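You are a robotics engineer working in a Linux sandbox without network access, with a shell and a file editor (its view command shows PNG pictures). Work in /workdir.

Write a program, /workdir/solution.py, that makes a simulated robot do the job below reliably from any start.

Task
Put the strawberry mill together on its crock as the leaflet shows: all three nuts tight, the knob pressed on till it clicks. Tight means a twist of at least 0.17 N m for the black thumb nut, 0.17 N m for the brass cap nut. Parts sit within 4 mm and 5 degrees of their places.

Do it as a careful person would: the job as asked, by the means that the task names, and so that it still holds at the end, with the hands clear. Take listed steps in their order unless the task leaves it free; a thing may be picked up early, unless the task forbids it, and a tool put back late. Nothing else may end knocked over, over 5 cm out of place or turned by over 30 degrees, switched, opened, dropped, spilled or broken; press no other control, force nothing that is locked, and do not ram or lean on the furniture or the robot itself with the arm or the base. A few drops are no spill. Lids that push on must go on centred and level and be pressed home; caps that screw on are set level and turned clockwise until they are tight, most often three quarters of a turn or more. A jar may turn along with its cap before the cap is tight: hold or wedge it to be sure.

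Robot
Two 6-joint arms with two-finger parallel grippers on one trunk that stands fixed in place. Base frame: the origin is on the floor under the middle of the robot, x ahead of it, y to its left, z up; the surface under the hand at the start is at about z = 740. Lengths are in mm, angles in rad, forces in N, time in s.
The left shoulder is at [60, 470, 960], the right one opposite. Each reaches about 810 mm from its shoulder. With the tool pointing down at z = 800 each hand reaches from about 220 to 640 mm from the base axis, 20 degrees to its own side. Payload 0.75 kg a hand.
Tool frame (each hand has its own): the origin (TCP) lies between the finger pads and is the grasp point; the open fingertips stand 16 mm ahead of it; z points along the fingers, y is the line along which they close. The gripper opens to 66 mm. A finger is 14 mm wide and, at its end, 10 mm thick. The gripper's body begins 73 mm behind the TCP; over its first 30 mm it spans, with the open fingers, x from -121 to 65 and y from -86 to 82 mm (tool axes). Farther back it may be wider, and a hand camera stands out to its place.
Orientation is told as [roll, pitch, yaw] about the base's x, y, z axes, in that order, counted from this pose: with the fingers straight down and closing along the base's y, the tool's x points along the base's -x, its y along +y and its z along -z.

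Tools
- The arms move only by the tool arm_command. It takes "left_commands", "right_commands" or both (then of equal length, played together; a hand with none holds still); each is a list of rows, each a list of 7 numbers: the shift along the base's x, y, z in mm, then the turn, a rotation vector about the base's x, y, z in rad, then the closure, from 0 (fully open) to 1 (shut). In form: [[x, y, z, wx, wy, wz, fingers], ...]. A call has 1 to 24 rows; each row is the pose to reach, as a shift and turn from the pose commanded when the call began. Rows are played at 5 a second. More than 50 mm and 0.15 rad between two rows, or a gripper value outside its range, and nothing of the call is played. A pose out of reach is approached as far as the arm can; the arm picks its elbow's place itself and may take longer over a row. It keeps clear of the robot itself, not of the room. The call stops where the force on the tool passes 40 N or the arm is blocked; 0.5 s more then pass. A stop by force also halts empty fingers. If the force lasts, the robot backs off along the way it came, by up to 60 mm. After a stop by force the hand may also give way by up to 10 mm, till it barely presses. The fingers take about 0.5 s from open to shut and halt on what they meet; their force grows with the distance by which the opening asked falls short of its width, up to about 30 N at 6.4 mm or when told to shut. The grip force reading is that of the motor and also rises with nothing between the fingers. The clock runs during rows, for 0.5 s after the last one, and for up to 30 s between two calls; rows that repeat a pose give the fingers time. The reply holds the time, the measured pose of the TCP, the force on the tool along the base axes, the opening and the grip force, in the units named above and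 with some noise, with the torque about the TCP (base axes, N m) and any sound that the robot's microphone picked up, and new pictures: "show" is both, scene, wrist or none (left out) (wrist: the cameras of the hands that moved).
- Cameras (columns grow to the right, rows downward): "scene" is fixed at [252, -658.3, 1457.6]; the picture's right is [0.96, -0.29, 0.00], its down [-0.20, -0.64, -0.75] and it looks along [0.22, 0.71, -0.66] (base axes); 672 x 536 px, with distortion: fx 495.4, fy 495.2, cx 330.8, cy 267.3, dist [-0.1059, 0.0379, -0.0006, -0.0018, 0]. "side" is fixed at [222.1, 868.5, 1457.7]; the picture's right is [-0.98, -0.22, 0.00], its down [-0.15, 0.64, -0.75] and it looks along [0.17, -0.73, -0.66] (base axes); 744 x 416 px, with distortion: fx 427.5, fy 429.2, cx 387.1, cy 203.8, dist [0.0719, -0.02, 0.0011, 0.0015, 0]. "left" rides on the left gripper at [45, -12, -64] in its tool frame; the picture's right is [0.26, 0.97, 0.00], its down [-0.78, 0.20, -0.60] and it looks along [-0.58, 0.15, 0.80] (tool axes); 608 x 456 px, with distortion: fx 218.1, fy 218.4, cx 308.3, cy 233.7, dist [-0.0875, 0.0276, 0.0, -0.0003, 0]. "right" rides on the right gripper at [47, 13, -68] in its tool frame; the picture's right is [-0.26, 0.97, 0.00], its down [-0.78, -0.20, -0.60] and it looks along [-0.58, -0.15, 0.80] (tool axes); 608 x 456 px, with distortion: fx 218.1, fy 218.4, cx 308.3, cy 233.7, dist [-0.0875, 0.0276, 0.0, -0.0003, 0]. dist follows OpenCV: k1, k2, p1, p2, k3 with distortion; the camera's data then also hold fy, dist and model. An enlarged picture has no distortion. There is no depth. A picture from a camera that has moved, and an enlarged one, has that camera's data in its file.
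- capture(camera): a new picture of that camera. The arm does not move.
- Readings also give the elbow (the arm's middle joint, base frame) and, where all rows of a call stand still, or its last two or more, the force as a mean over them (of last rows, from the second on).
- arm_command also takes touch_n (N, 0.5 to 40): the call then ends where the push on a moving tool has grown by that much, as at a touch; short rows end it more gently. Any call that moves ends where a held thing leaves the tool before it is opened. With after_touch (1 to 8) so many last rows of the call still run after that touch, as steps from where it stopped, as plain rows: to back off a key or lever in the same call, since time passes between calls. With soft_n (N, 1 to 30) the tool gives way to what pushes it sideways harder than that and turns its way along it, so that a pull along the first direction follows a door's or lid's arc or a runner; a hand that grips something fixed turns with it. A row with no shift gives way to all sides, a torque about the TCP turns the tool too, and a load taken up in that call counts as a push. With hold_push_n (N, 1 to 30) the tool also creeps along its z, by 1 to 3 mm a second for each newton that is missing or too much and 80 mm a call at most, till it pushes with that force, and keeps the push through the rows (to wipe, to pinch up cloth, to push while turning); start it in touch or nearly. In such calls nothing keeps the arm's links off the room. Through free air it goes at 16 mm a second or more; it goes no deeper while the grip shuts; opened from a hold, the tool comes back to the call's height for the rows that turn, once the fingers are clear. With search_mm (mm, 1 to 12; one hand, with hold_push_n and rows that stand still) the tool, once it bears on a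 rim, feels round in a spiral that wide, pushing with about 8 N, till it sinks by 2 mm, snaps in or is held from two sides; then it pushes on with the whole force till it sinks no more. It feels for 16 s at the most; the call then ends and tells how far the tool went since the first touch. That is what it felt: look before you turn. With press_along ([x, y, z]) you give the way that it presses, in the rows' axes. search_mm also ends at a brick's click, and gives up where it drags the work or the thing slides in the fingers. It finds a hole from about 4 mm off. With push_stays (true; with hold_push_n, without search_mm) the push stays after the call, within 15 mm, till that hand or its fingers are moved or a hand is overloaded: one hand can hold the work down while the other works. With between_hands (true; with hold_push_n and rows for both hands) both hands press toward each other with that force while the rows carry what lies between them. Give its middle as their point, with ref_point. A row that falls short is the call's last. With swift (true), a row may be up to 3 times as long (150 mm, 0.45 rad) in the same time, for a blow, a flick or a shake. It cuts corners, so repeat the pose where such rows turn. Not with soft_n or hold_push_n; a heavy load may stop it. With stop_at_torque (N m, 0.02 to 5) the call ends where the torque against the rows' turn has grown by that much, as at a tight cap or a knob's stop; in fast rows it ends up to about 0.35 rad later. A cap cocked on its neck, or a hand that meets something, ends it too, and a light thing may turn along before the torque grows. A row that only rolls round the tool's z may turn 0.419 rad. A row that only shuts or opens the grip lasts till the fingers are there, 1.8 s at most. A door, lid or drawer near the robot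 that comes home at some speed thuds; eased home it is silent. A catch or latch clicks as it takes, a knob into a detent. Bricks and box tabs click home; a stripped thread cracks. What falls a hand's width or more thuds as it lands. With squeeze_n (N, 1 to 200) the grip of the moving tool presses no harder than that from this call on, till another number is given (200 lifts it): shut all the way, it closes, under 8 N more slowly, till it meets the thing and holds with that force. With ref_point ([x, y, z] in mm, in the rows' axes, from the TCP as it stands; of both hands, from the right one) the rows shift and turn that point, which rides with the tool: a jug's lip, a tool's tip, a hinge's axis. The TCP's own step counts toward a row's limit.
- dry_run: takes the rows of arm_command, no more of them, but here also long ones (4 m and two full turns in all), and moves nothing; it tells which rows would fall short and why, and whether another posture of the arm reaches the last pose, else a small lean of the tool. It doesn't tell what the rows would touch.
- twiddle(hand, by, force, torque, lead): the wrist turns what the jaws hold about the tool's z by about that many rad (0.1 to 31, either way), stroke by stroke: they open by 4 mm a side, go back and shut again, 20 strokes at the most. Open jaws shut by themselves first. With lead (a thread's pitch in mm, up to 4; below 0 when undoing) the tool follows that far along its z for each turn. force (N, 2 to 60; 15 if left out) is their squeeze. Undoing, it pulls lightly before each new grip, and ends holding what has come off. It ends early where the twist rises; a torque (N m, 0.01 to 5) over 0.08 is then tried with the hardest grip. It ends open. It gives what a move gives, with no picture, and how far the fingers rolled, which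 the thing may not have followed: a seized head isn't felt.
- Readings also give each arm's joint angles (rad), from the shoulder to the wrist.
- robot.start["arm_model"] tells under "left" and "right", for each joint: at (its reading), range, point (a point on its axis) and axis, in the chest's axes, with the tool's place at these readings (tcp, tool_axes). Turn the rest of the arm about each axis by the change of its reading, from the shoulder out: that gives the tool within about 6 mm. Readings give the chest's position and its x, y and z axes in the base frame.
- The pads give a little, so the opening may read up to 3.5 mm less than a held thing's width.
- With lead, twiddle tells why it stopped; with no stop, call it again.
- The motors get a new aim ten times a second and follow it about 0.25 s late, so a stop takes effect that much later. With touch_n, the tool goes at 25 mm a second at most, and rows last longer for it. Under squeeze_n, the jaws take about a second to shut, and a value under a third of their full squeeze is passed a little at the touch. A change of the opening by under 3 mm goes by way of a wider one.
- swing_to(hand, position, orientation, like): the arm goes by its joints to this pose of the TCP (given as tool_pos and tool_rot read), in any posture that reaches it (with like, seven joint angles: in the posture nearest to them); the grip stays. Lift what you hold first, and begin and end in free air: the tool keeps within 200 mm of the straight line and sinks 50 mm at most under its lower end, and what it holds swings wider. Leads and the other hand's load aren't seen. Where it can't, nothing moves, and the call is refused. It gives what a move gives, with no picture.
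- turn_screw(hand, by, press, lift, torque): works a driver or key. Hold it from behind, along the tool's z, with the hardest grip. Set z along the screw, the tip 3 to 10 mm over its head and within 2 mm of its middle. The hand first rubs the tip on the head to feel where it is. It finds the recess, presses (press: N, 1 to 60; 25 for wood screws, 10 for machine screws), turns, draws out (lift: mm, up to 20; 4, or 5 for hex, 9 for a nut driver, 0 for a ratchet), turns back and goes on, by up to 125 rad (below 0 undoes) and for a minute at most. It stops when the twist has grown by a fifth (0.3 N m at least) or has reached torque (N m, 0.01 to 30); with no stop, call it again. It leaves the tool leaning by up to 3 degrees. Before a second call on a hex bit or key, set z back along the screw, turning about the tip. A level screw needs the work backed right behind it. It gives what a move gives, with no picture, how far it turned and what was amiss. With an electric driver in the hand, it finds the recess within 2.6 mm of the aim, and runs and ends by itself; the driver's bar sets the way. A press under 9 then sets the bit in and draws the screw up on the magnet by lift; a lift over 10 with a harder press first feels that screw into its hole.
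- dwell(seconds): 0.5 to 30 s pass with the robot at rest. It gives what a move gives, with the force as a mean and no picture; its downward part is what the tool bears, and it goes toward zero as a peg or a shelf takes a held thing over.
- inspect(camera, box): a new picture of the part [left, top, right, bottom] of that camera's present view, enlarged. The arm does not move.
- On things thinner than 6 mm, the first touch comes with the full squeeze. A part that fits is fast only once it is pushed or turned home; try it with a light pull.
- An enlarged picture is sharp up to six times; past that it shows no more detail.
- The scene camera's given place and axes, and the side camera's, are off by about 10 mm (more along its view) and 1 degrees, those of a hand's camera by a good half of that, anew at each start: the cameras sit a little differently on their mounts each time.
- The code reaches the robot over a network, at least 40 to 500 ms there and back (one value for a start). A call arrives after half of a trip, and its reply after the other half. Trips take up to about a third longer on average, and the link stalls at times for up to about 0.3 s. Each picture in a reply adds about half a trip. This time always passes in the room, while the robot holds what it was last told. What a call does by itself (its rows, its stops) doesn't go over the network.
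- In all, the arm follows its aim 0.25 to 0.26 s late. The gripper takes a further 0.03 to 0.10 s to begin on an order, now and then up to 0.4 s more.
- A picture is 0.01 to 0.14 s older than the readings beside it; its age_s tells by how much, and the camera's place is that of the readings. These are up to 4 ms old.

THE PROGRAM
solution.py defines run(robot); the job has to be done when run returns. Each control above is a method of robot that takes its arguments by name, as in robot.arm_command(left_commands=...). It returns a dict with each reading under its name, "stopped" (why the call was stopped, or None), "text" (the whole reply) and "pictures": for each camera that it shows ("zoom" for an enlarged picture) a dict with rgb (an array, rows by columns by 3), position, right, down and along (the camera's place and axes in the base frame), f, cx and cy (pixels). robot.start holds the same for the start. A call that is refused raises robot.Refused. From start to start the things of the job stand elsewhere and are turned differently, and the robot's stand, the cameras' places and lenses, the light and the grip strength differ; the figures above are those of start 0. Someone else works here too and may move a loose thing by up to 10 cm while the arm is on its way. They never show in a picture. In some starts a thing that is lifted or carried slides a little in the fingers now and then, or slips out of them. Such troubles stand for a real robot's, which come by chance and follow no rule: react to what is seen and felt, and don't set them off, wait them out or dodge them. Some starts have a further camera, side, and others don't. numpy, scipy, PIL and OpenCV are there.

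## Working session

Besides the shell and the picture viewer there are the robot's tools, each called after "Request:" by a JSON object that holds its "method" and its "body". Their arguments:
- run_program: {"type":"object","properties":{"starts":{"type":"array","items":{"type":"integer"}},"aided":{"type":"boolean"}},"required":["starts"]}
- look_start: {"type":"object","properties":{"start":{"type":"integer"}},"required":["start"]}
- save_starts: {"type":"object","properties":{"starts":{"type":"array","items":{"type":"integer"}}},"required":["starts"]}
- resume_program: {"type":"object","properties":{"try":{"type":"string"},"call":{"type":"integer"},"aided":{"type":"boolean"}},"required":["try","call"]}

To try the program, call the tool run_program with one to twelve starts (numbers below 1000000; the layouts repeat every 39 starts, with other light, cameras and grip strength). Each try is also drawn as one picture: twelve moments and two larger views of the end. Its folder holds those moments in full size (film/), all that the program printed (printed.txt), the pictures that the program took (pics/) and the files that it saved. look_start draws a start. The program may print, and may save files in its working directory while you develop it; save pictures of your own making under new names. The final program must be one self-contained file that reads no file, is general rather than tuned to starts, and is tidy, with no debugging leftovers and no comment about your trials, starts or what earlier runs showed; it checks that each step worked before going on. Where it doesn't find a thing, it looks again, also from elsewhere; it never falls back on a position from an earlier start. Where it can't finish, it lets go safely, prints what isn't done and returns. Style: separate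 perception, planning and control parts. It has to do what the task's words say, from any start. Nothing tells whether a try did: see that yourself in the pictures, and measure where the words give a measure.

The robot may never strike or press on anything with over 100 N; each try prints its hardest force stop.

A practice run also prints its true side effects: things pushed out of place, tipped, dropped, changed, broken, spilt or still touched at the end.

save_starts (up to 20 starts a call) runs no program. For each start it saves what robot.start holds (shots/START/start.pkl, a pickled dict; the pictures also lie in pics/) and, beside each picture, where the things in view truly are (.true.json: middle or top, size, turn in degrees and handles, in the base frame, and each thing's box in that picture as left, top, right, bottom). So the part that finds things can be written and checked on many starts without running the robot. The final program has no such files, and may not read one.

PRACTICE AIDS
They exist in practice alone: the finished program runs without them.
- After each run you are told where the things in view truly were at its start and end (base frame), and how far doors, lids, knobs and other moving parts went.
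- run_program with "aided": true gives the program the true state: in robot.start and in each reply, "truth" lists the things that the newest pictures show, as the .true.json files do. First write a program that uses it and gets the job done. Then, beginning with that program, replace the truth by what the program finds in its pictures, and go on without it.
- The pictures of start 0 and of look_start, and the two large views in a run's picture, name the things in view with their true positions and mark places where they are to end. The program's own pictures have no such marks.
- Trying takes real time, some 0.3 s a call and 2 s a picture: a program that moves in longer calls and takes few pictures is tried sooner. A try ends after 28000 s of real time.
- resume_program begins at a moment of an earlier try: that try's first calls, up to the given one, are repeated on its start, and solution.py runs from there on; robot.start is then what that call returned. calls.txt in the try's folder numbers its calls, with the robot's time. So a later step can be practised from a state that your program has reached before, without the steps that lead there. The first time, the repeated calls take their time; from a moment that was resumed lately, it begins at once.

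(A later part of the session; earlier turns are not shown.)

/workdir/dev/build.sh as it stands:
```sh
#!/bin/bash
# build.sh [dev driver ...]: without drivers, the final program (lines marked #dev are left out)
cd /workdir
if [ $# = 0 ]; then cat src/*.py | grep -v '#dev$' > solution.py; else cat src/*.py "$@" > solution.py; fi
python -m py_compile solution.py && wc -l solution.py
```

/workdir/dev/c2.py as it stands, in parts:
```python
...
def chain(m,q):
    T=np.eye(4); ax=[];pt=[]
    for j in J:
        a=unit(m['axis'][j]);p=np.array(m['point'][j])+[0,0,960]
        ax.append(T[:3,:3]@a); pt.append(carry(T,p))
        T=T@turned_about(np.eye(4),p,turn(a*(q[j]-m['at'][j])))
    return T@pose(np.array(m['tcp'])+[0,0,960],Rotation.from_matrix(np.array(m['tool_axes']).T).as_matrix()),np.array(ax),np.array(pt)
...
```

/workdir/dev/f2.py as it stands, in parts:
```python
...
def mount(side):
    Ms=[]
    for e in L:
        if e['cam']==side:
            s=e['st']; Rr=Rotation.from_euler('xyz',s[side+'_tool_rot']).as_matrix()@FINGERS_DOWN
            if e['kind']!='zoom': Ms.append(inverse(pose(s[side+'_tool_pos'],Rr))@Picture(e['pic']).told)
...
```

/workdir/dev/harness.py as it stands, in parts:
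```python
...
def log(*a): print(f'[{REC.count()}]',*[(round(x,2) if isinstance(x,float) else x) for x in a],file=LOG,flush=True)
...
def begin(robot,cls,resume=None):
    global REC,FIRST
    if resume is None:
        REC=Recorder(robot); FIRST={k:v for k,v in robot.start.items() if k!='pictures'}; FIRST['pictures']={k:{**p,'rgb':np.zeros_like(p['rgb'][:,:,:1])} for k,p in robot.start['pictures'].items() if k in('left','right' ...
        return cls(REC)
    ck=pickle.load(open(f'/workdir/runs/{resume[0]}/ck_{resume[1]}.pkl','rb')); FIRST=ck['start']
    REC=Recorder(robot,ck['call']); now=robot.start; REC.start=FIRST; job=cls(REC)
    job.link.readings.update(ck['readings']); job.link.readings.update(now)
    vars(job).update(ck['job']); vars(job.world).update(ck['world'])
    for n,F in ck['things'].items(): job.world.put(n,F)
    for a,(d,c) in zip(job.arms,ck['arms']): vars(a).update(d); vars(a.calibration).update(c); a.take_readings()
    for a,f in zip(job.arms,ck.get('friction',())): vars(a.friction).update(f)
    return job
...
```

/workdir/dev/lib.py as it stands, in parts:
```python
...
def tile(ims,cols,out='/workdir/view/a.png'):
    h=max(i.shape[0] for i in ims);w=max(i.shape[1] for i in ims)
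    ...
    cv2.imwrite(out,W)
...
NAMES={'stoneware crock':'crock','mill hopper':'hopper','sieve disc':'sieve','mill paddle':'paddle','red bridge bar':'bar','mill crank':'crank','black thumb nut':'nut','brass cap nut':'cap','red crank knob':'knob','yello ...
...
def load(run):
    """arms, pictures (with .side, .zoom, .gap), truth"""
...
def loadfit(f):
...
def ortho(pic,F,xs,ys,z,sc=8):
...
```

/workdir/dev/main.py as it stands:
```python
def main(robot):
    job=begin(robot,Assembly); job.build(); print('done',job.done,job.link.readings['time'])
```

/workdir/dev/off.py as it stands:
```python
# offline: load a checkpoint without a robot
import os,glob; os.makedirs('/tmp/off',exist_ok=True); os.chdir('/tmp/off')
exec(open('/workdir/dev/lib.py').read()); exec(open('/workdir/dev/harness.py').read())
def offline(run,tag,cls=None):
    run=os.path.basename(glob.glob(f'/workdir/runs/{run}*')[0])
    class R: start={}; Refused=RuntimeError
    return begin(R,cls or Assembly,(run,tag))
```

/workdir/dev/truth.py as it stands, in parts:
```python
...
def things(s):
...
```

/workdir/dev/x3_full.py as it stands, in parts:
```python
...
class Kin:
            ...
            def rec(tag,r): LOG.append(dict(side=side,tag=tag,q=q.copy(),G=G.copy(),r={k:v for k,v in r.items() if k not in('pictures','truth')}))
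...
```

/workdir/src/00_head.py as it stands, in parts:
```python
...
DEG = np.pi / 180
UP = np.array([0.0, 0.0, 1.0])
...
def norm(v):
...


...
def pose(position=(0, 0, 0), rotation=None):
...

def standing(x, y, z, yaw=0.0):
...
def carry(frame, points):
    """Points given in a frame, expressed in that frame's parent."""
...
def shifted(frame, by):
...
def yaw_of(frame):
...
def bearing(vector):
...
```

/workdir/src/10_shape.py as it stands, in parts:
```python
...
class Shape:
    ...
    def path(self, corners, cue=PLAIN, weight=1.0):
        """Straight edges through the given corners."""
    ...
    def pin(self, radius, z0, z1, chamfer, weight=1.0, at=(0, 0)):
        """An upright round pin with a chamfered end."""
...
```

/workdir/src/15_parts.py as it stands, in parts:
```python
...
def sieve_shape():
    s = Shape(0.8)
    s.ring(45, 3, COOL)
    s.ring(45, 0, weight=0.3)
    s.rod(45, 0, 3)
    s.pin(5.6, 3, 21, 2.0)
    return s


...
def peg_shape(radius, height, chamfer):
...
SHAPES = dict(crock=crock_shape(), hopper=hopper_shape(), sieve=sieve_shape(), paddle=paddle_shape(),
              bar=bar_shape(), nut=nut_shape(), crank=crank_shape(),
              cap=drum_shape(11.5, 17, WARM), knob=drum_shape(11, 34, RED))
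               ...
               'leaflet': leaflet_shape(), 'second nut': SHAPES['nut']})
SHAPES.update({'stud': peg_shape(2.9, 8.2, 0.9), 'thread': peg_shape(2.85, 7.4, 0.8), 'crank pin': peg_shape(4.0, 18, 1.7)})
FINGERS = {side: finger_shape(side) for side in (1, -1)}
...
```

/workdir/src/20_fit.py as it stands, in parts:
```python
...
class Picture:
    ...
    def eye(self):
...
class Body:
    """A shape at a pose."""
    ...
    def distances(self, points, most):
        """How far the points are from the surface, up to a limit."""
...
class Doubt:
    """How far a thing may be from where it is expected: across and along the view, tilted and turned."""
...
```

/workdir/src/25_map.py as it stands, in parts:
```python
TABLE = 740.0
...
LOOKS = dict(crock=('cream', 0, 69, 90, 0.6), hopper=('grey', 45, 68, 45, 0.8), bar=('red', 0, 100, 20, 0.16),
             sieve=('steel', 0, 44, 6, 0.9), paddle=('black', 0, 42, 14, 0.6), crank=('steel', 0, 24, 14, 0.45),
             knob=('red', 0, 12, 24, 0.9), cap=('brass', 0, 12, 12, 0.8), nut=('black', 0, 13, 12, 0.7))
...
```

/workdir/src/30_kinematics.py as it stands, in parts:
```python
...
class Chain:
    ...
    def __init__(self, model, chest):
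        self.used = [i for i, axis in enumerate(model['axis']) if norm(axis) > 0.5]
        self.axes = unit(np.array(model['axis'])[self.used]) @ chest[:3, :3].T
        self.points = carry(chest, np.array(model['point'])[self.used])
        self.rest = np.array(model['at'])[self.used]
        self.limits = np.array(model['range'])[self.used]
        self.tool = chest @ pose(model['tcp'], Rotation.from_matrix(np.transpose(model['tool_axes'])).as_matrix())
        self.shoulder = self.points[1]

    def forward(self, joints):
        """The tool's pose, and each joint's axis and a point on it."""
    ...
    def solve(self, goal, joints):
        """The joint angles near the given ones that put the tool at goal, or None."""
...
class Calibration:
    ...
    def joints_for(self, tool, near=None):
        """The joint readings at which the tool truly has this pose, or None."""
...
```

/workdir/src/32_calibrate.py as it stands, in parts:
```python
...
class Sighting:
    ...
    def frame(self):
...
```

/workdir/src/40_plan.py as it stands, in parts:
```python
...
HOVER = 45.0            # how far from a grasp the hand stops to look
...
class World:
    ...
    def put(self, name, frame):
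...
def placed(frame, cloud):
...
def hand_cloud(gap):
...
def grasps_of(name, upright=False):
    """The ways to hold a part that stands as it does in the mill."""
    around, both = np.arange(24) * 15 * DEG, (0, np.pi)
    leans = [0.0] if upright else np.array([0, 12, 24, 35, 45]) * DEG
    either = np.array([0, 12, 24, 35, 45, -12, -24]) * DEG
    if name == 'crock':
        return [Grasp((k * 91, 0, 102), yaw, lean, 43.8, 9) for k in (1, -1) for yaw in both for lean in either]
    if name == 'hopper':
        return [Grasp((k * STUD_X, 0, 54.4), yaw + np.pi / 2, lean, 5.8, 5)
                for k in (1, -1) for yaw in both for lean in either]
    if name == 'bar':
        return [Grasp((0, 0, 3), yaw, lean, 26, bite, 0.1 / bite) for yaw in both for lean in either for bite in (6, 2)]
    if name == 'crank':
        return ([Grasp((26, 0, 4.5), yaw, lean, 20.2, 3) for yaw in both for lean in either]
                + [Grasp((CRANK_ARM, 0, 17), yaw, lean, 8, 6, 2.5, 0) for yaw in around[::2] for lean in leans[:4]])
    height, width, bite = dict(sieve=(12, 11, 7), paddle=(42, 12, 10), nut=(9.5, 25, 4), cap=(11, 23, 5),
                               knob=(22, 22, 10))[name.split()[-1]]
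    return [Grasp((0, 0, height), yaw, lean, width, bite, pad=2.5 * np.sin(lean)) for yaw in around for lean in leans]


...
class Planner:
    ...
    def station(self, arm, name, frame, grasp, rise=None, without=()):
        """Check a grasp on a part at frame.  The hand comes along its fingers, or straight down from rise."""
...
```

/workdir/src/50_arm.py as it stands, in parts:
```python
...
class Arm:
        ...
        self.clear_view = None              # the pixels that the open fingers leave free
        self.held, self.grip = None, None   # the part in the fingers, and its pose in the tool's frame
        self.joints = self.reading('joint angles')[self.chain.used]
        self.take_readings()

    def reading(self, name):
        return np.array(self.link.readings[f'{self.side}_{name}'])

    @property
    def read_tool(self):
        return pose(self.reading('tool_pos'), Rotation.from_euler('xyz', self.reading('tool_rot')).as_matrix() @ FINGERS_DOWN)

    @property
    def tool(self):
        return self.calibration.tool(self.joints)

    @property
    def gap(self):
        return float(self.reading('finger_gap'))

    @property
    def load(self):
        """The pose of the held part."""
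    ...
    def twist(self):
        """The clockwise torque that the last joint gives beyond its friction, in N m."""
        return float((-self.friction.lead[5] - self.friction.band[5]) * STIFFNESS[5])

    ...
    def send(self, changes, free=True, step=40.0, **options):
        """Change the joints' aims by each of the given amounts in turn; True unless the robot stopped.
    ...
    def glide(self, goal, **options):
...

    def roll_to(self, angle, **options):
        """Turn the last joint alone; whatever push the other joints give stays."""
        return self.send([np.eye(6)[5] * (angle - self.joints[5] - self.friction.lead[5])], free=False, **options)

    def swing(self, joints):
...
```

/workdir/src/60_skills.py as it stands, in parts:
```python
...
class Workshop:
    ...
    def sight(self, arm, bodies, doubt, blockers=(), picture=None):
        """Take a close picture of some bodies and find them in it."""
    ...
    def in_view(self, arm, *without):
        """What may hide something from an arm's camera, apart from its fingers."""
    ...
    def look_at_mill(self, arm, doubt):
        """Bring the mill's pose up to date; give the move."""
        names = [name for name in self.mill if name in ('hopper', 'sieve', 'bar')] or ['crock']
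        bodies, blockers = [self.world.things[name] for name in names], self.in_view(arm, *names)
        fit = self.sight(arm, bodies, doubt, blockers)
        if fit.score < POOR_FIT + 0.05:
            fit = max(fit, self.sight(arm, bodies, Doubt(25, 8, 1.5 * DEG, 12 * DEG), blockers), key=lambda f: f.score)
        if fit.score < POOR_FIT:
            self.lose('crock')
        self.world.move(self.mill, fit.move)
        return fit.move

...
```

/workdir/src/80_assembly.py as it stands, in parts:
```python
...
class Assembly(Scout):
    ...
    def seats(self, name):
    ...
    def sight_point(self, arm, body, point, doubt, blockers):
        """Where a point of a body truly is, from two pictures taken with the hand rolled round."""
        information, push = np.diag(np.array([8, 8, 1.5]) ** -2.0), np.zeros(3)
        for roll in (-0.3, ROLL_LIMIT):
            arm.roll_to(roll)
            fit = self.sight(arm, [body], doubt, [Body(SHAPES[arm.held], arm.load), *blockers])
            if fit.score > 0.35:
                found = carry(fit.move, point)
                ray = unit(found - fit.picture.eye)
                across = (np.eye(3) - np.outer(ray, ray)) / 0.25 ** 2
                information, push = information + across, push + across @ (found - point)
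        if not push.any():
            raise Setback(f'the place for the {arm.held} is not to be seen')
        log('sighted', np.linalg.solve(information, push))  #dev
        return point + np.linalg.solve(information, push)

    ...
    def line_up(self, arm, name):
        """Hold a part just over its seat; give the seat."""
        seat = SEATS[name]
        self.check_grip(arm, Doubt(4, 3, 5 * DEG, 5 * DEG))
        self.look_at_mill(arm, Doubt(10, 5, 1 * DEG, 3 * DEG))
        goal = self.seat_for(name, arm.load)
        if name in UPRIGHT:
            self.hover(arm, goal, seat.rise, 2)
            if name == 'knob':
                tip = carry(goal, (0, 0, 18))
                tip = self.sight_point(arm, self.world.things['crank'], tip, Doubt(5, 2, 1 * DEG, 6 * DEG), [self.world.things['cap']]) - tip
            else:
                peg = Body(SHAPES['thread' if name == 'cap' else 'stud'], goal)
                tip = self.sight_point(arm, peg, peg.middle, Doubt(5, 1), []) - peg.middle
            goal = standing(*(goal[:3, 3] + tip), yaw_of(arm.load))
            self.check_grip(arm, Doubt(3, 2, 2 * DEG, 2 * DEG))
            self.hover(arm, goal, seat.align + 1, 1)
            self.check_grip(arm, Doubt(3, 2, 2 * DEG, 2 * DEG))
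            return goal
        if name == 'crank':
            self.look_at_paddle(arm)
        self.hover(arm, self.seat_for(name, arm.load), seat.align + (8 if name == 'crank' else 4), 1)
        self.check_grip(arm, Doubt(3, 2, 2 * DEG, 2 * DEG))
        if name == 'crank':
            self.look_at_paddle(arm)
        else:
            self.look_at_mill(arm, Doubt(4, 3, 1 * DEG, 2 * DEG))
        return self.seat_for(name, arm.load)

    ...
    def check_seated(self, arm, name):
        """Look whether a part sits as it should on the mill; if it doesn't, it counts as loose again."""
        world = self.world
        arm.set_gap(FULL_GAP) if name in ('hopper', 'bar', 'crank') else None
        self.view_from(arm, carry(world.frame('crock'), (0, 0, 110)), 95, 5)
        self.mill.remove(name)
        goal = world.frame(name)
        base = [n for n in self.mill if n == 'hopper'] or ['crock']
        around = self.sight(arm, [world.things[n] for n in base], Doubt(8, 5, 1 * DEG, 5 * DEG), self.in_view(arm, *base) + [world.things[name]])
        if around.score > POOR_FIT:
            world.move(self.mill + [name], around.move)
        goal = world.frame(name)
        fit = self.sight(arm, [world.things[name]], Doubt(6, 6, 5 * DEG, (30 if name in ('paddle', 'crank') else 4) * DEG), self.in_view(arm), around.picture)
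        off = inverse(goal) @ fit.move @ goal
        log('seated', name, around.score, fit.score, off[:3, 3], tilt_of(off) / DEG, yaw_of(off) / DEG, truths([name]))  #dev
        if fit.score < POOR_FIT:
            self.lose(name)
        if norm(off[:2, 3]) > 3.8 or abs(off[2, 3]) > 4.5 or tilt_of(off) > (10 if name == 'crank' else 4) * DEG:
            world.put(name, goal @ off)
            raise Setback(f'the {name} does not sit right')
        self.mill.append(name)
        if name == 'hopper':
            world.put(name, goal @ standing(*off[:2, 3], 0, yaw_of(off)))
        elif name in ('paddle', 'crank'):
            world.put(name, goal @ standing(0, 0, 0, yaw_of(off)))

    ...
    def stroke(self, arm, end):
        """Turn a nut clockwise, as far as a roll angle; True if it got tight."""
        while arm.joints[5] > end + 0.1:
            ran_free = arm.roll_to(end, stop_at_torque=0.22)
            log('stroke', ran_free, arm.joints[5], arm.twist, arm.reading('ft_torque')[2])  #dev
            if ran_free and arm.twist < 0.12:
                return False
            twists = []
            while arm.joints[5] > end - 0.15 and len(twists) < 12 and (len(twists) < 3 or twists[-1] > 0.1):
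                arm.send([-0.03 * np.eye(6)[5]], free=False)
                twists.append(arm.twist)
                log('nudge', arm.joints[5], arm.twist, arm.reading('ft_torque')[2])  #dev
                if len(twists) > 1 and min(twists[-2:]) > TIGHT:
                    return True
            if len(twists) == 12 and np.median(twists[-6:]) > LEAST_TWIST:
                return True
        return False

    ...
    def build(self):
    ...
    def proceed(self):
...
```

```bash
cd /workdir; grep -h "seated" runs/032_*/log.txt | cut -c1-190; cat > dev/b6.py <<'E'
exec(open('/workdir/dev/lib.py').read())
ims=[]
for r in ('032_start14','032_start3','032_start0'):
    call=[l for l in open(f'/workdir/runs/{r}/log.txt') if 'seated sieve' in l][0][1:4]
    d=loadfit(f'/workdir/runs/{r}/fit0{call}_sieve.pkl'); F=d['B'][0].frame
    im=ortho(d['p'],F,(-52,52),(-52,52),3,5)
    for rr in (44,46.65): cv2.ellipse(im,(260,260),(int(rr*5),)*2,0,0,20,(0,255,0),1); cv2.ellipse(im,(260,260),(int(rr*5),)*2,0,180,200,(0,255,0),1); cv2.ellipse(im,(260,260),(int(rr*5),)*2,0,90,110,(0,255,0),1); cv2.ellipse(im,(260,260),(int(rr*5),)*2,0,270,290,(0,255,0),1)
    ims.append(im)
tile(ims,3)
E
python dev/b6.py
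```

```text
[143] seated hopper 0.54 0.63 [ 0.01 -0.65 -0.57] 0.51 -0.46 [('hopper', [404.0, 200.0, 831.0], -165.0, 0, [800.0, 863.0])]
[180] seated sieve 0.46 0.41 [-3.86 -3.14 11.4 ] 0.67 -0.0 [('sieve', [404.0, 200.0, 813.0], 32.0, 0, [803.0, 824.0])]
[153] seated hopper 0.48 0.46 [ 2.2  -0.09 -0.47] 0.14 -0.19 [('hopper', [408.0, -140.0, 831.0], 159.0, 0, [800.0, 863.0])]
[213] seated sieve 0.55 0.46 [ 0.03 -2.59  4.15] 0.57 0.0 [('sieve', [408.0, -139.0, 813.0], -179.0, 0, [803.0, 824.0])]
[252] seated paddle 0.54 0.38 [ 1.26 -0.16  0.2 ] 0.11 -2.19 [('paddle', [410.0, -140.0, 839.0], 171.0, 0, [806.0, 873.0])]
[187] seated hopper 0.52 0.58 [ 1.53 -1.1   0.22] 0.46 0.04 [('hopper', [326.0, -92.0, 831.0], 166.0, 0, [800.0, 863.0])]
[224] seated sieve 0.43 0.37 [-0.5   1.42  2.32] 1.76 0.02 [('sieve', [325.0, -94.0, 813.0], -176.0, 0, [803.0, 824.0])]
[282] seated paddle 0.52 0.54 [0.45 0.64 0.3 ] 0.28 0.73 [('paddle', [327.0, -93.0, 839.0], 104.0, 0, [806.0, 873.0])]
[387] seated bar 0.53 0.64 [-1.55 -1.22  1.74] 0.82 2.15 [('bar', [325.0, -94.0, 854.0], 7.0, 0, [851.0, 857.0])]
```

View /workdir/view/a.png

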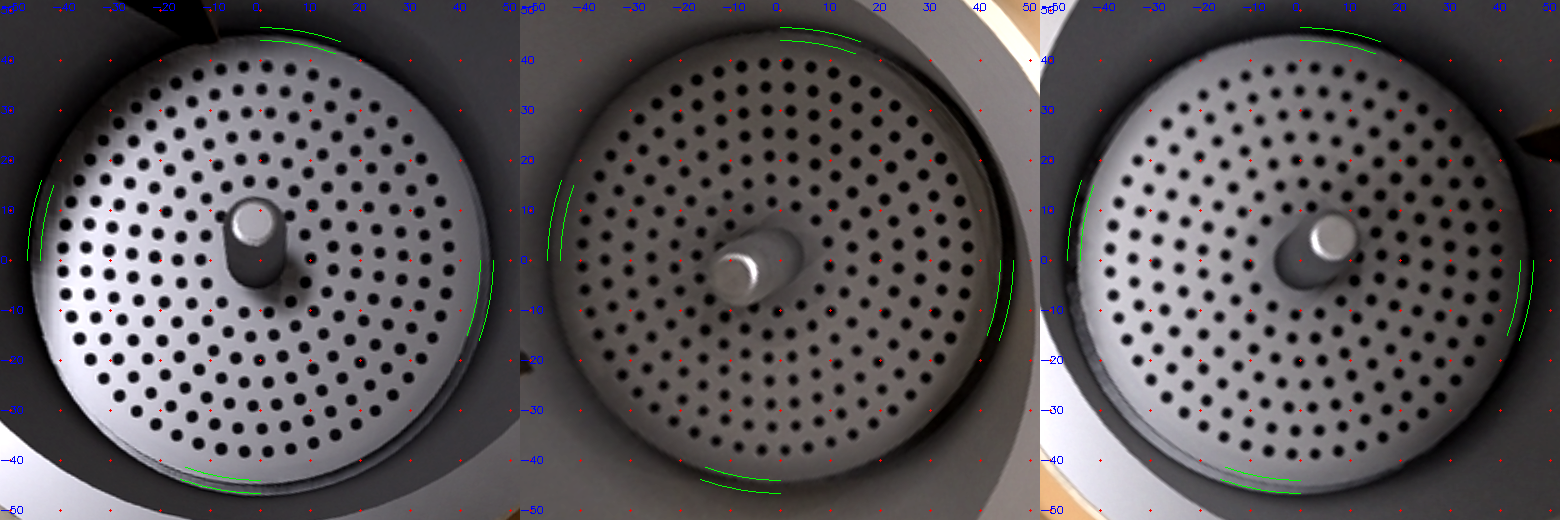

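```bash
cd /workdir; python - <<'E'
s=open('src/15_parts.py').read()
s=s.replace("s.pin(5.6, 3, 21, 2.0)","s.pin(5.6, 3, 21, 1.7)")
s=s.replace("""SHAPES.update({'stud': peg_shape(2.9, 8.2, 0.9), 'thread': peg_shape(2.85, 7.4, 0.8), 'crank pin': peg_shape(4.0, 18, 1.7)})""",
"""SHAPES.update({'stud': peg_shape(2.9, 8.2, 0.9), 'thread': peg_shape(2.85, 7.4, 0.8), 'sieve pin': peg_shape(5.6, 18, 1.7)})""")
open('src/15_parts.py','w').write(s)
s=open('src/60_skills.py').read()
s=s.replace("if name in ('hopper', 'sieve', 'bar')] or ['crock']","if name in ('hopper', 'bar')] or ['crock']")
s=s.replace("Doubt(25, 8, 1.5 * DEG, 12 * DEG), blockers)","Doubt(25, 8, 1.5 * DEG, 4 * doubt.yaw), blockers)")
open('src/60_skills.py','w').write(s)
s=open('src/80_assembly.py').read()
s=s.replace("""        self.look_at_mill(arm, Doubt(10, 5, 1 * DEG, 3 * DEG))
        goal =""","""        if name == 'bar':
            arm.glide(arm.tool @ pose((45, -np.copysign(32, arm.calibration.mount[1, 3]), -10)), step=20)
        self.look_at_mill(arm, Doubt(10, 5, 1 * DEG, 3 * DEG))
        goal =""")
s=s.replace("self.look_at_mill(arm, Doubt(4, 3, 1 * DEG, 2 * DEG))","self.look_at_mill(arm, Doubt(4, 3, 1 * DEG, (0.1 if name == 'bar' else 2) * DEG))")
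s=s.replace("""        fit = self.sight(arm, [world.things[name]], Doubt(6, 6,""","""        if name == 'sieve':
            fit = self.sight(arm, [Body(SHAPES['sieve pin'], goal @ pose((0, 0, 3)))], Doubt(5, 0.5), self.in_view(arm))
            fit.move = pose(carry(fit.move, carry(goal, (0, 0, 15))) - carry(goal, (0, 0, 15)))
        else:
          fit = self.sight(arm, [world.things[name]], Doubt(6, 6,""")
s=s.replace("""        if name == 'hopper':
            world.put(name, goal @ standing(*off""","""        if name in ('hopper', 'sieve'):
            world.put(name, goal @ standing(*off""")
open('src/80_assembly.py','w').write(s)
s=open('dev/harness.py').read()
s=s.replace("""    if resume is None:
""","""    if resume is None and robot.start['time']>0.5:
        import glob
        for f in sorted(glob.glob('/workdir/runs/*/ck_*.pkl'))[::-1]:
            if f.split('/')[3]<'032': break
            r=pickle.load(open(f,'rb'))['readings']
            if abs(r['time']-robot.start['time'])<0.06 and all(norm(np.subtract(r[k],robot.start[k]))<1 for k in('left_tool_pos','right_tool_pos')):
                resume=f.split('/')[3],f.split('ck_')[1][:-4]; print('resumed',resume); break
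        else: raise RuntimeError('no checkpoint at %s'%robot.start['time'])
    if resume is None:
""",1)
open('dev/harness.py','w').write(s)
open('dev/main.py','w').write('''def main(robot):
    job=begin(robot,Assembly)
    job.proceed() if robot.start['time']>0.5 else job.build()
    print('done',job.done,job.link.readings['time'])
''')
E
dev/build.sh dev/harness.py dev/main.py
```

```text
2612 solution.py
```

Request:
{"method": "resume_program", "body": {"try": "032_start14", "call": 252, "aided": true}}

```text
start 14: the program ran to its end; ended at 449 s after 0 calls; force stops 0; side effects: none; picture: runs/033_start14/film.png
truly, at the start (base frame, mm): stoneware crock middle [556.0, -97.0, 795.0], turned 0.0 degrees; mill hopper middle [640.0, 313.0, 775.0], turned 150.0 degrees; sieve disc middle [437.0, 307.0, 754.0], turned -122.0 degrees; mill paddle middle [416.0, 92.0, 773.0], turned -134.0 degrees; red bridge bar middle [555.0, -305.0, 759.0], turned 0.0 degrees; mill crank middle [474.0, -370.0, 757.0], turned -83.0 degrees; black thumb nut middle [562.0, -405.0, 751.0], turned -120.0 degrees; black thumb nut middle [694.0, -126.0, 747.0], turned 9.0 degrees; brass cap nut middle [485.0, -519.0, 748.0], turned -62.0 degrees; red crank knob middle [746.0, -375.0, 757.0], turned 162.0 degrees; teal t-shirt middle [614.0, 780.0, 742.0]; yellow crank tray middle [555.0, -355.0, 748.0], turned -90.0 degrees; yellow hopper tray middle [548.0, 292.0, 749.0], turned -90.0 degrees
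truly, at the end (base frame, mm): stoneware crock middle [407.0, -139.0, 795.0], turned -20.0 degrees; mill hopper middle [409.0, -139.0, 831.0], turned 160.0 degrees; sieve disc middle [411.0, -139.0, 813.0], turned -180.0 degrees; mill paddle middle [411.0, -139.0, 839.0], turned 172.0 degrees; red bridge bar middle [555.0, -305.0, 759.0], turned 0.0 degrees; mill crank middle [474.0, -370.0, 757.0], turned -83.0 degrees; black thumb nut middle [562.0, -405.0, 751.0], turned -120.0 degrees; black thumb nut middle [694.0, -126.0, 747.0], turned 9.0 degrees; brass cap nut middle [485.0, -519.0, 748.0], turned -62.0 degrees; red crank knob middle [746.0, -375.0, 757.0], turned 162.0 degrees; yellow crank tray middle [555.0, -355.0, 748.0], turned -90.0 degrees; yellow hopper tray middle [547.0, 292.0, 749.0], turned -90.0 degrees
0 KeyError: 'left'
```

```bash
cd /workdir; cat runs/033_start14/log.txt | tail -12; tail -2 runs/033_start14/calls.txt | cut -c1-200; sed -n 253,254p runs/032_start14/calls.txt | cut -c1-200; grep -n "def begin" -A12 dev/harness.py | cut -c1-150
```

```text
    ~~~~~~~~~~~~~~~~^^^^^^^
  File "solution.py", line 1979, in __init__
    super().__init__(robot)
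    ~~~~~~~~~~~~~~~~^^^^^^^
  File "solution.py", line 1797, in __init__
    self.arms = [Arm(self.link, side) for side in ('left', 'right')]
                 ~~~^^^^^^^^^^^^^^^^^
  File "solution.py", line 1609, in __init__
    self.lens = Picture(start['pictures'][side])
                        ~~~~~~~~~~~~~~~~~^^^^^^
KeyError: 'left'

251 448.5 s arm_command
252 448.8 s inspect
253 457.9 s arm_command
254 460.9 s arm_command
57:def begin(robot,cls,resume=None):
58-    global REC,FIRST
59-    if resume is None and robot.start['time']>0.5:
60-        import glob
61-        for f in sorted(glob.glob('/workdir/runs/*/ck_*.pkl'))[::-1]:
62-            if f.split('/')[3]<'032': break
63-            r=pickle.load(open(f,'rb'))['readings']
64-            if abs(r['time']-robot.start['time'])<0.06 and all(norm(np.subtract(r[k],robot.start[k]))<1 for k in('left_tool_pos','right_tool_pos'))
65-                resume=f.split('/')[3],f.split('ck_')[1][:-4]; print('resumed',resume); break
66-        else: raise RuntimeError('no checkpoint at %s'%robot.start['time'])
67-    if resume is None:
68-        REC=Recorder(robot); FIRST={k:v for k,v in robot.start.items() if k!='pictures'}; FIRST['pictures']={k:{**p,'rgb':np.zeros_like(p['rgb'][:,
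69-        return cls(REC)
```

```bash
cd /workdir; python - <<'E'
s=open('dev/harness.py').read()
a=s.index("    if resume is None and robot.start['time']"); b=s.index("    if resume is None:\n")
s=s[:a]+"""    if resume is None and resumed(robot):
        import glob
        found=[]
        for f in sorted(glob.glob('/workdir/runs/*/ck_*.pkl'))[::-1]:
            if f.split('/')[3]<'032': break
            r=pickle.load(open(f,'rb'))['readings']
            found.append((round(sum(norm(np.subtract(r[k],robot.start[k])) for k in('left_tool_pos','right_tool_pos','left_finger_gap','right_finger_gap')),0),-os.path.getmtime(f),f))
        d,_,f=min(found); resume=f.split('/')[3],f.split('ck_')[1][:-4]; print('resumed',resume,d)
"""+s[b:]
s=s.replace("def begin(","def resumed(robot): return len(robot.start.get('pictures',()))<3\ndef begin(")
open('dev/harness.py','w').write(s)
s=open('dev/main.py').read().replace("robot.start['time']>0.5","resumed(robot)"); open('dev/main.py','w').write(s)
E
dev/build.sh dev/harness.py dev/main.py
```

```text
2613 solution.py
```

Request:
{"method": "resume_program", "body": {"try": "032_start14", "call": 252, "aided": true}}

```text
start 14: the program ran to its end; ended at 578 s after 93 calls; force stops 0; side effects: none; picture: runs/034_start14/film.png
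truly, at the start (base frame, mm): stoneware crock middle [556.0, -97.0, 795.0], turned 0.0 degrees; mill hopper middle [640.0, 313.0, 775.0], turned 150.0 degrees; sieve disc middle [437.0, 307.0, 754.0], turned -122.0 degrees; mill paddle middle [416.0, 92.0, 773.0], turned -134.0 degrees; red bridge bar middle [555.0, -305.0, 759.0], turned 0.0 degrees; mill crank middle [474.0, -370.0, 757.0], turned -83.0 degrees; black thumb nut middle [562.0, -405.0, 751.0], turned -120.0 degrees; black thumb nut middle [694.0, -126.0, 747.0], turned 9.0 degrees; brass cap nut middle [485.0, -519.0, 748.0], turned -62.0 degrees; red crank knob middle [746.0, -375.0, 757.0], turned 162.0 degrees; teal t-shirt middle [614.0, 780.0, 742.0]; yellow crank tray middle [555.0, -355.0, 748.0], turned -90.0 degrees; yellow hopper tray middle [548.0, 292.0, 749.0], turned -90.0 degrees
truly, at the end (base frame, mm): stoneware crock middle [403.0, -146.0, 795.0], turned -12.0 degrees; mill hopper middle [405.0, -147.0, 831.0], turned 168.0 degrees; sieve disc middle [405.0, -148.0, 813.0], turned -173.0 degrees; mill paddle middle [406.0, -148.0, 839.0], turned 179.0 degrees; red bridge bar middle [405.0, -148.0, 852.0], turned -13.0 degrees; mill crank middle [474.0, -370.0, 757.0], turned -83.0 degrees; black thumb nut middle [489.0, -166.0, 868.0], turned 148.0 degrees; black thumb nut middle [694.0, -126.0, 747.0], turned 9.0 degrees; brass cap nut middle [485.0, -519.0, 748.0], turned -62.0 degrees; red crank knob middle [746.0, -375.0, 757.0], turned 162.0 degrees; yellow crank tray middle [555.0, -355.0, 748.0], turned -90.0 degrees; mill leaflet middle [840.0, -74.0, 873.0], turned -86.0 degrees; yellow hopper tray middle [547.0, 292.0, 749.0], turned -90.0 degrees
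resumed ('032_start14', 'pad') 1.0
345 <run_path>.Setback: no hand can bring the second nut to the mill
```

```bash
cd /workdir; grep -v "^ \|^$" runs/034_start14/log.txt | cut -c1-150 | sed -n 8,110p
```

```text
[263] grip 25.4 [ 3.44  0.07 12.13] [-0.3 -0.1]
[267] locate bar 0.66 400 [-0.4  0.7  0.6 -0.1  0.2 -0.1] 0.38
[267] grip 25.4 [ 3.65  0.15 11.74] [ 0.3 -0.1]
[269] locate hopper 0.54 213 [ 0.8  0.9 -0.2 -0.3 -0.3  1. ] 0.22
[271] hover [-0.3  0.4 29.7 -0.2  0.   0.1]
[272] locate bar 0.65 400 [-0.1  0.7  0.3  0.1  0.1  0. ] 0.15
[272] grip 25.4 [ 3.64  0.18 11.7 ] [-0.4  0.4]
[273] locate hopper 0.43 275 [-0.3 -0.3 -0.1 -0.   0.1 -0. ] 0.25
[277] hover [-0.5  0.2 25.8  0.   0.2 -0. ]
[278] down False [ 0.5  0.9 22.5  0.3 -0.1 -0. ] [2. 1. 2.]
[279] down False [-0.2  0.5 18.9  0.3 -0.1 -0.1] [1. 2. 4.]
[280] down False [-0.7 -0.4 13.8 -0.2  0.4 -0.1] [-5. -5. -0.]
[281] down False [ 0.6  0.5 10.9  0.2 -0.2 -0.1] [2. 1. 4.]
[282] down False [ 0.6  0.2  6.6  0.1 -0.  -0.1] [0. 0. 2.]
[283] down False [ 0.5  0.3  4.   0.1 -0.  -0.1] [1. 0. 5.]
[284] down False [ 0.7  0.2  1.4  0.1 -0.   0. ] [1. 1. 4.]
[285] down False [ 1.   0.2  0.3  0.1 -0.1 -0. ] [ 3.  3. 10.]
[286] down True [ 1.   0.2  0.2  0.1 -0.3  0. ] [ 4.  3. 15.]
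[286] lowered bar 0.2
[292] locate hopper 0.5 400 [ 0.2 -0.2 -0.   0.2  0.3 -0.3] 0.36
[292] locate bar 0.58 400 [ 1.   0.9  0.4  0.9 -0.   0.1] 0.35
[292] seated bar 0.5 0.58 [0.57 1.24 0.39] 0.9 0.09 [('bar', [410.0, -138.0, 852.0], -20.0, 0, [849.0, 855.0])]
[292] checkpoint on_bar t 504.1 cpu 5
[292] checkpoint bar t 504.1 cpu 5
[292] fetch nut right 0.08 0.0 47 47
[295] locate nut 0.67 290 [ 0.4 -0.3 -2.3  0.3  0.4  0. ] 0.16
[298] at 14 [ 0.1  0.4 -0.8 -0.  -0.2 -0.1]
[299] locate nut 0.76 291 [ 0.1 -0.2 -0.1  0.3  0.3  0. ] 0.09
[304] at 0 [ 0.  -0.1  0.   0.1 -0.   0. ]
[305] shut 23.1 25
[307] locate nut 0.69 259 [-0.2  0.4  0.8 -0.   0.   0. ] 0.1
[307] grip 23.1 [-0.17  0.11 21.38] [-0.9 -0.1]
[309] locate nut 0.61 259 [-0.1  0.3  0.2  0.  -0.1  0. ] 0.15
[309] grip 23.1 [-0.21  0.1  21.43] [0.2 0.2]
[310] locate hopper+bar 0.43 400 [-0.1  0.5  0.2 -0.3  0.2  0.6] 0.34
[311] hover [-0.3  0.6 44.7 -0.1 -0.2 -0.1]
[313] locate stud 0.7 183 [-1.  -1.9  2.2  0.1  0.1 -0. ] 0.09
[316] locate stud 0.65 183 [ 1.  -0.1  2.3  0.1 -0.   0. ] 0.05
[316] sighted [-0.04 -1.15 -0.78]
[317] locate nut 0.64 258 [ 0.1  0.1  0.1  0.  -0.1  0. ] 0.05
[317] grip 23.1 [-0.05  0.17 21.29] [-0.2  0.6]
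[319] hover [-0.8  0.4 12.2 -0.7 -0.   0.1]
[320] locate nut 0.63 258 [ 0.9  1.3  0.1  0.1 -0.1  0. ] 0.13
[320] grip 23.1 [ 0.05  0.21 21.19] [-0.2  0.6]
[324] hover [ 0.1 -0.2 10.9  0.1  0.1  0. ]
[325] down False [ 1.   0.5  8.5  0.3 -0.2 -0.2] [2. 1. 5.]
[326] down False [ 1.3  0.9  8.2  0.5 -0.5 -0.2] [ 8.  6. 10.]
[327] down True [ 1.   0.8  8.3  0.2 -0.5 -0. ] [-8. -6.  3.]
[327] lowered nut 8.31
[328] STOPPED arm_command stopped in row 6 (right hand): the torque grew by the amount asked; the commanded pose is now the measured one
[328] first turn 8.31 6.23 [-0.9  3.7  6.2  0.3 -0.2 16.6]
[328] checkpoint on_nut t 555.3 cpu 7
[333] locate nut 0.66 289 [-0.5 -2.   0.9 -0.4 -0.1 -0. ] 0.11
[333] nut at [-1.4  0.5  6.4] [([489.0, -168.0, 868.0], 136.0, 0, [861.0, 875.0])]
[337] STOPPED arm_command stopped in row 6 (right hand): the torque grew by the amount asked; the commanded pose is now the measured one
[337] stroke False 2.44 -0.04 0.14
[338] nudge 2.43 0.12 -0.18
[339] nudge 2.4 0.17 -0.14
[340] nudge 2.39 0.29 -0.53
[341] nudge 2.35 0.29 -0.66
[345] checkpoint nut t 577.7 cpu 7
[345] SETBACK second nut no hand can bring the second nut to the mill
[345] SETBACK second nut no hand can bring the second nut to the mill
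[345] SETBACK second nut no hand can bring the second nut to the mill
[345] Traceback (most recent call last):
<run_path>.Setback: no hand can bring the second nut to the mill
```

```bash
cd /workdir; cat > dev/r1.py <<'E'
import pickle,sys,re
run=sys.argv[1]; L=pickle.load(open(f'/workdir/runs/{run}/rec.pkl','rb'))
n=len(open(f'/workdir/runs/{run}/calls.txt').read().strip().split('\n')); off=int(open(f'/workdir/runs/{run}/calls.txt').read().strip().split('\n')[-1].split()[0])-(len(L)-1)
names=sys.argv[5:]; side=sys.argv[4]
for k,(n,a,r) in enumerate(L):
    if int(sys.argv[2])<=k+off<=int(sys.argv[3]) and r.get('truth') and n!='inspect':
        T=[t for t in r['truth'] if any(t['name'].endswith(x) for x in names) and (t['foot_top_z'][1]>790 or 'nut' not in t['name'])]
        print(k+off,' | '.join('%s %d %d %d y%d t%d'%(t['name'].split()[-1][:3],*t['centre'][:2],t['foot_top_z'][0],t.get('yaw',0),t.get('tilt',0)) for t in T),'| F',[round(x) for x in r[side+'_contact_force']],'T',r[side+'_ft_torque'][2],'g',r[side+'_finger_gap'],'q',r[side+'_joint angles'][-1])
E
python dev/r1.py 034_start14 323 345 right crock "thumb nut"
```

```text
323 cro 407 -139 740 y-20 t0 | nut 490 -169 865 y114 t0 | F [2, 2, -2] T 0.08 g 23.1 q 2.782
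324 cro 407 -139 740 y-20 t0 | nut 491 -168 865 y114 t0 | F [2, 1, 0] T -0.03 g 23.1 q 2.782
325 cro 407 -139 740 y-20 t0 | nut 492 -168 863 y114 t1 | F [2, 1, 5] T 0.08 g 23.1 q 2.784
326 cro 407 -139 740 y-20 t0 | nut 492 -167 862 y115 t1 | F [8, 6, 10] T 0.03 g 23.0 q 2.784
327 cro 407 -139 740 y-20 t0 | nut 492 -168 862 y115 t2 | F [-8, -6, 3] T -0.07 g 23.0 q 2.784
328 cro 404 -144 740 y-15 t0 | nut 489 -168 861 y136 t0 | F [0, 0, 0] T 0.15 g 22.5 q 2.498
329 cro 404 -144 740 y-15 t0 | nut 489 -168 861 y136 t0 | F [-1, 0, 0] T 0.13 g 22.5 q 2.499
330 cro 404 -144 740 y-15 t0 | nut 489 -168 861 y136 t0 | F [4, 4, 1] T 0.11 g 39.4 q 2.512
331 cro 404 -144 740 y-15 t0 | nut 489 -168 861 y136 t0 | F [1, 1, -4] T 0.13 g 39.4 q 2.522
332 cro 404 -144 740 y-15 t0 | nut 489 -168 861 y136 t0 | F [0, 0, -4] T 0.14 g 39.4 q 2.794
334 cro 404 -144 740 y-15 t0 | nut 489 -168 861 y136 t0 | F [-1, -1, 0] T -0.06 g 39.4 q 2.796
335 cro 404 -144 740 y-15 t0 | nut 489 -168 861 y136 t0 | F [-6, -4, 0] T -0.01 g 23.8 q 2.794
336 cro 404 -144 740 y-15 t0 | nut 489 -168 861 y136 t0 | F [5, 4, 8] T 0.16 g 23.8 q 2.796
337 cro 403 -145 740 y-13 t0 | nut 489 -166 861 y141 t0 | F [0, 0, 0] T 0.14 g 22.7 q 2.442
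338 cro 403 -145 740 y-13 t0 | nut 489 -166 861 y142 t0 | F [6, 6, 2] T -0.18 g 22.7 q 2.428
339 cro 403 -145 740 y-13 t0 | nut 489 -166 861 y143 t0 | F [6, 5, 2] T -0.14 g 22.7 q 2.402
340 cro 403 -145 740 y-13 t0 | nut 489 -166 861 y144 t0 | F [6, 5, 3] T -0.53 g 22.7 q 2.386
341 cro 403 -146 740 y-12 t0 | nut 489 -165 861 y145 t0 | F [-6, -3, 1] T -0.66 g 22.4 q 2.356
342 cro 403 -146 740 y-12 t0 | nut 489 -166 861 y148 t0 | F [-1, -1, 0] T 0.13 g 22.0 q 2.354
343 cro 403 -146 740 y-12 t0 | nut 489 -166 861 y148 t0 | F [5, 4, 1] T 0.18 g 39.1 q 2.356
344 cro 403 -146 740 y-12 t0 | nut 489 -166 861 y148 t0 | F [13, 9, -1] T 0.08 g 39.1 q 2.356
345 cro 403 -146 740 y-12 t0 | nut 489 -166 861 y148 t0 | F [0, -1, -4] T 0.05 g 39.1 q 2.358
```

```bash
cd /workdir; cat > dev/q3.py <<'E'
exec(open('/workdir/dev/off.py').read())
j=offline('032_start14','pad')
for a in j.arms:
    t,ax,p=a.chain.forward(a.joints); print(a.side,ax[5]@t[:3,2],a.chain.axes.round(1).tolist())
E
python dev/q3.py; grep -n "roll_to\|def twist" dev/e1[0-6].py dev/xlib.py dev/x*.py | head -12 | cut -c1-200
```

```text
left -0.9999996760429888 [[0.0, 0.0, -1.0], [-0.4, 0.9, 0.0], [-0.4, 0.9, 0.0], [-0.9, -0.4, 0.3], [-0.4, 0.9, 0.0], [0.0, 0.0, 1.0]]
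right 0.9999996741630974 [[0.0, 0.0, 1.0], [-0.2, 1.0, 0.0], [-0.2, 1.0, 0.0], [1.0, 0.2, 0.0], [-0.2, 1.0, -0.0], [-0.0, -0.0, -1.0]]
dev/e10.py:9:    def roll_to(q,**k):
dev/e10.py:18:            roll_to(max(A.joints[5]-(5.6 if k<1 else 0.7),-2.8)); state('roll')
dev/e10.py:22:            for j in range(5): roll_to(A.joints[5]+A.friction.lead[5]-0.03); state('more')
dev/e10.py:27:        A.glide(over(9)); roll_to(2.8); state('back'); nut,score=look(nut)
dev/e13.py:22:        ok=A.roll_to(-2.8,stop_at_torque=0.25); state('rolled')
dev/e13.py:26:        A.glide(over(8)); A.roll_to(2.8); state('back'); nut,score=look(nut)
dev/e14.py:19:    A.roll_to(A.joints[5]-need,stop_at_torque=.25); state('turned'); A.ease(); A.set_gap(38); A.glide(over(8))
dev/e14.py:21:    A.roll_to(centre-np.sign(centre)*2.2); look(); A.roll_to(centre); snapshot(job,'aimed')
dev/e14.py:40:    A.roll_to(min(centre+1.75,2.8)); state('back')
dev/e14.py:43:    A.roll_to(max(centre-1.75,-2.8),stop_at_torque=.22); state('stop'); state('',B); side_shot('scene',goal[:3,3],40); tr()
dev/e15.py:5:    A.glide(shifted(A.tool,30*UP)); A.roll_to(0); mill_look(job,A,['crank','cap'],Doubt(6,4,1*DEG,6*DEG))
```

```bash
cd /workdir; python - <<'E'
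s=open('src/30_kinematics.py').read()
s=s.replace("""        self.shoulder = self.points[1]
""","""        self.shoulder = self.points[1]
        self.roll_sign = -np.sign(self.axes[5] @ self.tool[:3, 2])
""")
open('src/30_kinematics.py','w').write(s)
s=open('src/50_arm.py').read()
s=s.replace('''    @property
    def twist(self):''','''    @property
    def roll(self):
        """The last joint's angle, counted anticlockwise as the hand's camera sees it."""
        return float(self.chain.roll_sign * self.joints[5])

    @property
    def twist(self):''')
s=s.replace("float((-self.friction.lead[5] - self.friction.band[5])","float((-self.chain.roll_sign * self.friction.lead[5] - self.friction.band[5])")
s=s.replace('''    def roll_to(self, angle, **options):
        """Turn the last joint alone; whatever push the other joints give stays."""
        return self.send([np.eye(6)[5] * (angle - self.joints[5] - self.friction.lead[5])], free=False, **options)
''','''    def roll_by(self, angle, **options):
        """Turn the last joint's aim alone; whatever push the other joints give stays."""
        return self.send([np.eye(6)[5] * self.chain.roll_sign * angle], free=False, **options)

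    def roll_to(self, angle, **options):
        return self.roll_by(angle - self.roll - self.chain.roll_sign * self.friction.lead[5], **options)
''')
open('src/50_arm.py','w').write(s)
s=open('src/80_assembly.py').read()
s=s.replace("arm.joints[5]","arm.roll").replace("arm.send([-0.03 * np.eye(6)[5]], free=False)","arm.roll_by(-0.03)")
open('src/80_assembly.py','w').write(s)
E
cat > dev/q3.py <<'E'
exec(open('/workdir/dev/off.py').read())
j=offline('034_start14','nut'); P=j.planner; n='second nut'; W=j.world
for k,b in W.things.items(): print(k,b.frame[:3,3].round(),round(yaw_of(b.frame)/DEG))
for a in j.arms:
    print(a.side,[(round(g.lean/DEG),round(s.cost,1)) for g in grasps_of(n) for s in [P.station(a,n,W.frame(n),g)] if s])
    print('  place',[round(s.cost,1) for g in grasps_of(n,True)[:1] for F in j.seats(n) for s in [P.station(a,n,F,g,45)] if s])
E
python dev/q3.py
```

```text
leaflet [735. -80. 740.] 4
crock [ 402. -138.  741.] -19
left tray [545. 291. 740.] 0
right tray [ 555. -354.  740.] 0
knob [ 742. -372.  740.] 1
cap [ 481. -517.  741.] -2
second nut [ 689. -124.  739.] -3
crank [ 466. -342.  745.] -83
hopper [ 404. -139.  801.] -19
sieve [ 404. -139.  804.] -49
paddle [ 404. -139.  807.] -7
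bar [ 404. -138.  849.] -19
nut [ 484. -166.  862.] -107
left []
  place []
right []
  place [np.float64(0.1), np.float64(0.1), np.float64(0.1), np.float64(0.0), np.float64(0.0), np.float64(0.0), np.float64(0.0), np.float64(0.0), np.float64(0.1), np.float64(0.1), np.float64(0.1), np.float64(0.2), np.float64(0.2), np.float64(0.3), np.float64(0.3), np.float64(0.4), np.float64(0.5), np.float64(0.4), np.float64(0.4), np.float64(0.3), np.float64(0.2), np.float64(0.2), np.float64(0.2)]
```

```bash
cd /workdir; cat >> dev/q3.py <<'E'
a=j.arms[1]
for g in grasps_of(n):
    tool=W.frame(n)@g.tool
    ok=[a.calibration.joints_for(t) is not None for t in(tool,tool@pose((0,0,-HOVER)),shifted(tool,25*UP))]
    if ok[0]:
        c=placed(tool,hand_cloud(39))
        print(round(g.lean/DEG),round(bearing(tool[:3,2])/DEG),ok,round(np.min(c[:,2]-c[:,3])-TABLE,1),{k:round(np.min(b.distances(c[:,:3],20)-c[:,3]),1) for k,b in W.things.items() if np.min(b.distances(c[:,:3],20)-c[:,3])<5})
E
python dev/q3.py | tail -n +18; python - <<'E'
exec(open('/workdir/dev/off.py').read())
import pickle
for s in range(28):
    d=json.load(open(f'/workdir/shots/{s}/pics/000_scene.true.json')); T=next(v for v in d.values() if isinstance(v,list))
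    far=[(NAMES[t['name']],t['centre'][:2],round(min(np.hypot(t['centre'][0]-60,t['centre'][1]-y) for y in(470,-470)))) for t in T if t['name'] in NAMES and NAMES[t['name']] in LOOKS]
    print(s,[(n,int(c[0]),int(c[1]),r) for n,c,r in far if r>660])
E
```

```text
0 []
1 [('crock', 573, 48, 664)]
2 []
3 []
4 []
5 []
6 [('knob', 663, -146, 685)]
7 [('crank', 640, 36, 724), ('nut', 585, -9, 699)]
8 []
9 [('paddle', 628, 45, 709)]
10 [('crock', 557, 0, 684), ('knob', 623, -121, 662)]
11 [('crank', 634, -59, 706)]
12 []
13 []
14 [('nut', 694, -126, 721), ('knob', 746, -375, 693)]
15 []
16 [('crock', 608, -47, 692)]
17 [('cap', 641, -105, 686)]
18 []
19 [('paddle', 650, 163, 665)]
20 [('crock', 556, -18, 671), ('knob', 705, -166, 713)]
21 []
22 []
23 []
24 [('crank', 627, -57, 701)]
25 [('crock', 559, -9, 679)]
26 []
27 [('crank', 620, -81, 682)]
```

```bash
cd /workdir; cat > dev/q3.py <<'E'
exec(open('/workdir/dev/off.py').read())
j=offline('034_start14','nut'); P=j.planner; n='second nut'; W=j.world
a=j.arms[1]; print(a.shoulder,a.calibration.errors[18:], W.frame(n).round(2))
for g in grasps_of(n):
    tool=W.frame(n)@g.tool; w=tool[:3,3]-200*tool[:3,2]-a.shoulder
    if norm(w)<606:
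        print(round(g.lean/DEG),round(bearing(tool[:3,2])/DEG),round(norm(w)),[a.calibration.joints_for(t) is not None for t in(tool,tool@pose((0,0,-HOVER)),shifted(tool,25*UP))], a.chain.solve(tool,np.array([.5,1.2,.6,0,.5,0])))
E
python dev/q3.py
```

```text
[  60.3 -470.1  960. ] [-0.39 -0.8   2.06] [[   1.      0.06   -0.    689.06]
 [  -0.06    1.     -0.   -124.16]
 [   0.     -0.      1.    739.46]
 [   0.      0.      0.      1.  ]]
45 -3 600 [False, True, False] [ 0.64  1.34  0.47 -0.68  0.81  1.04]
35 12 605 [False, True, False] [ 0.56  1.38  0.31 -0.26  0.89  0.46]
45 12 580 [False, True, False] [ 0.58  1.19  0.78 -0.57  0.5   0.79]
35 27 598 [False, True, False] [ 0.51  1.28  0.51 -0.04  0.75  0.07]
45 27 572 [False, False, True] [ 0.51  1.14  0.86 -0.1   0.35  0.13]
35 42 602 [False, True, False] [ 0.46  1.32  0.42  0.21  0.82 -0.37]
45 42 576 [False, True, True] [ 0.45  1.17  0.82  0.48  0.44 -0.64]
45 57 593 [False, True, False] [ 0.39  1.27  0.61  0.67  0.7  -1.  ]
```

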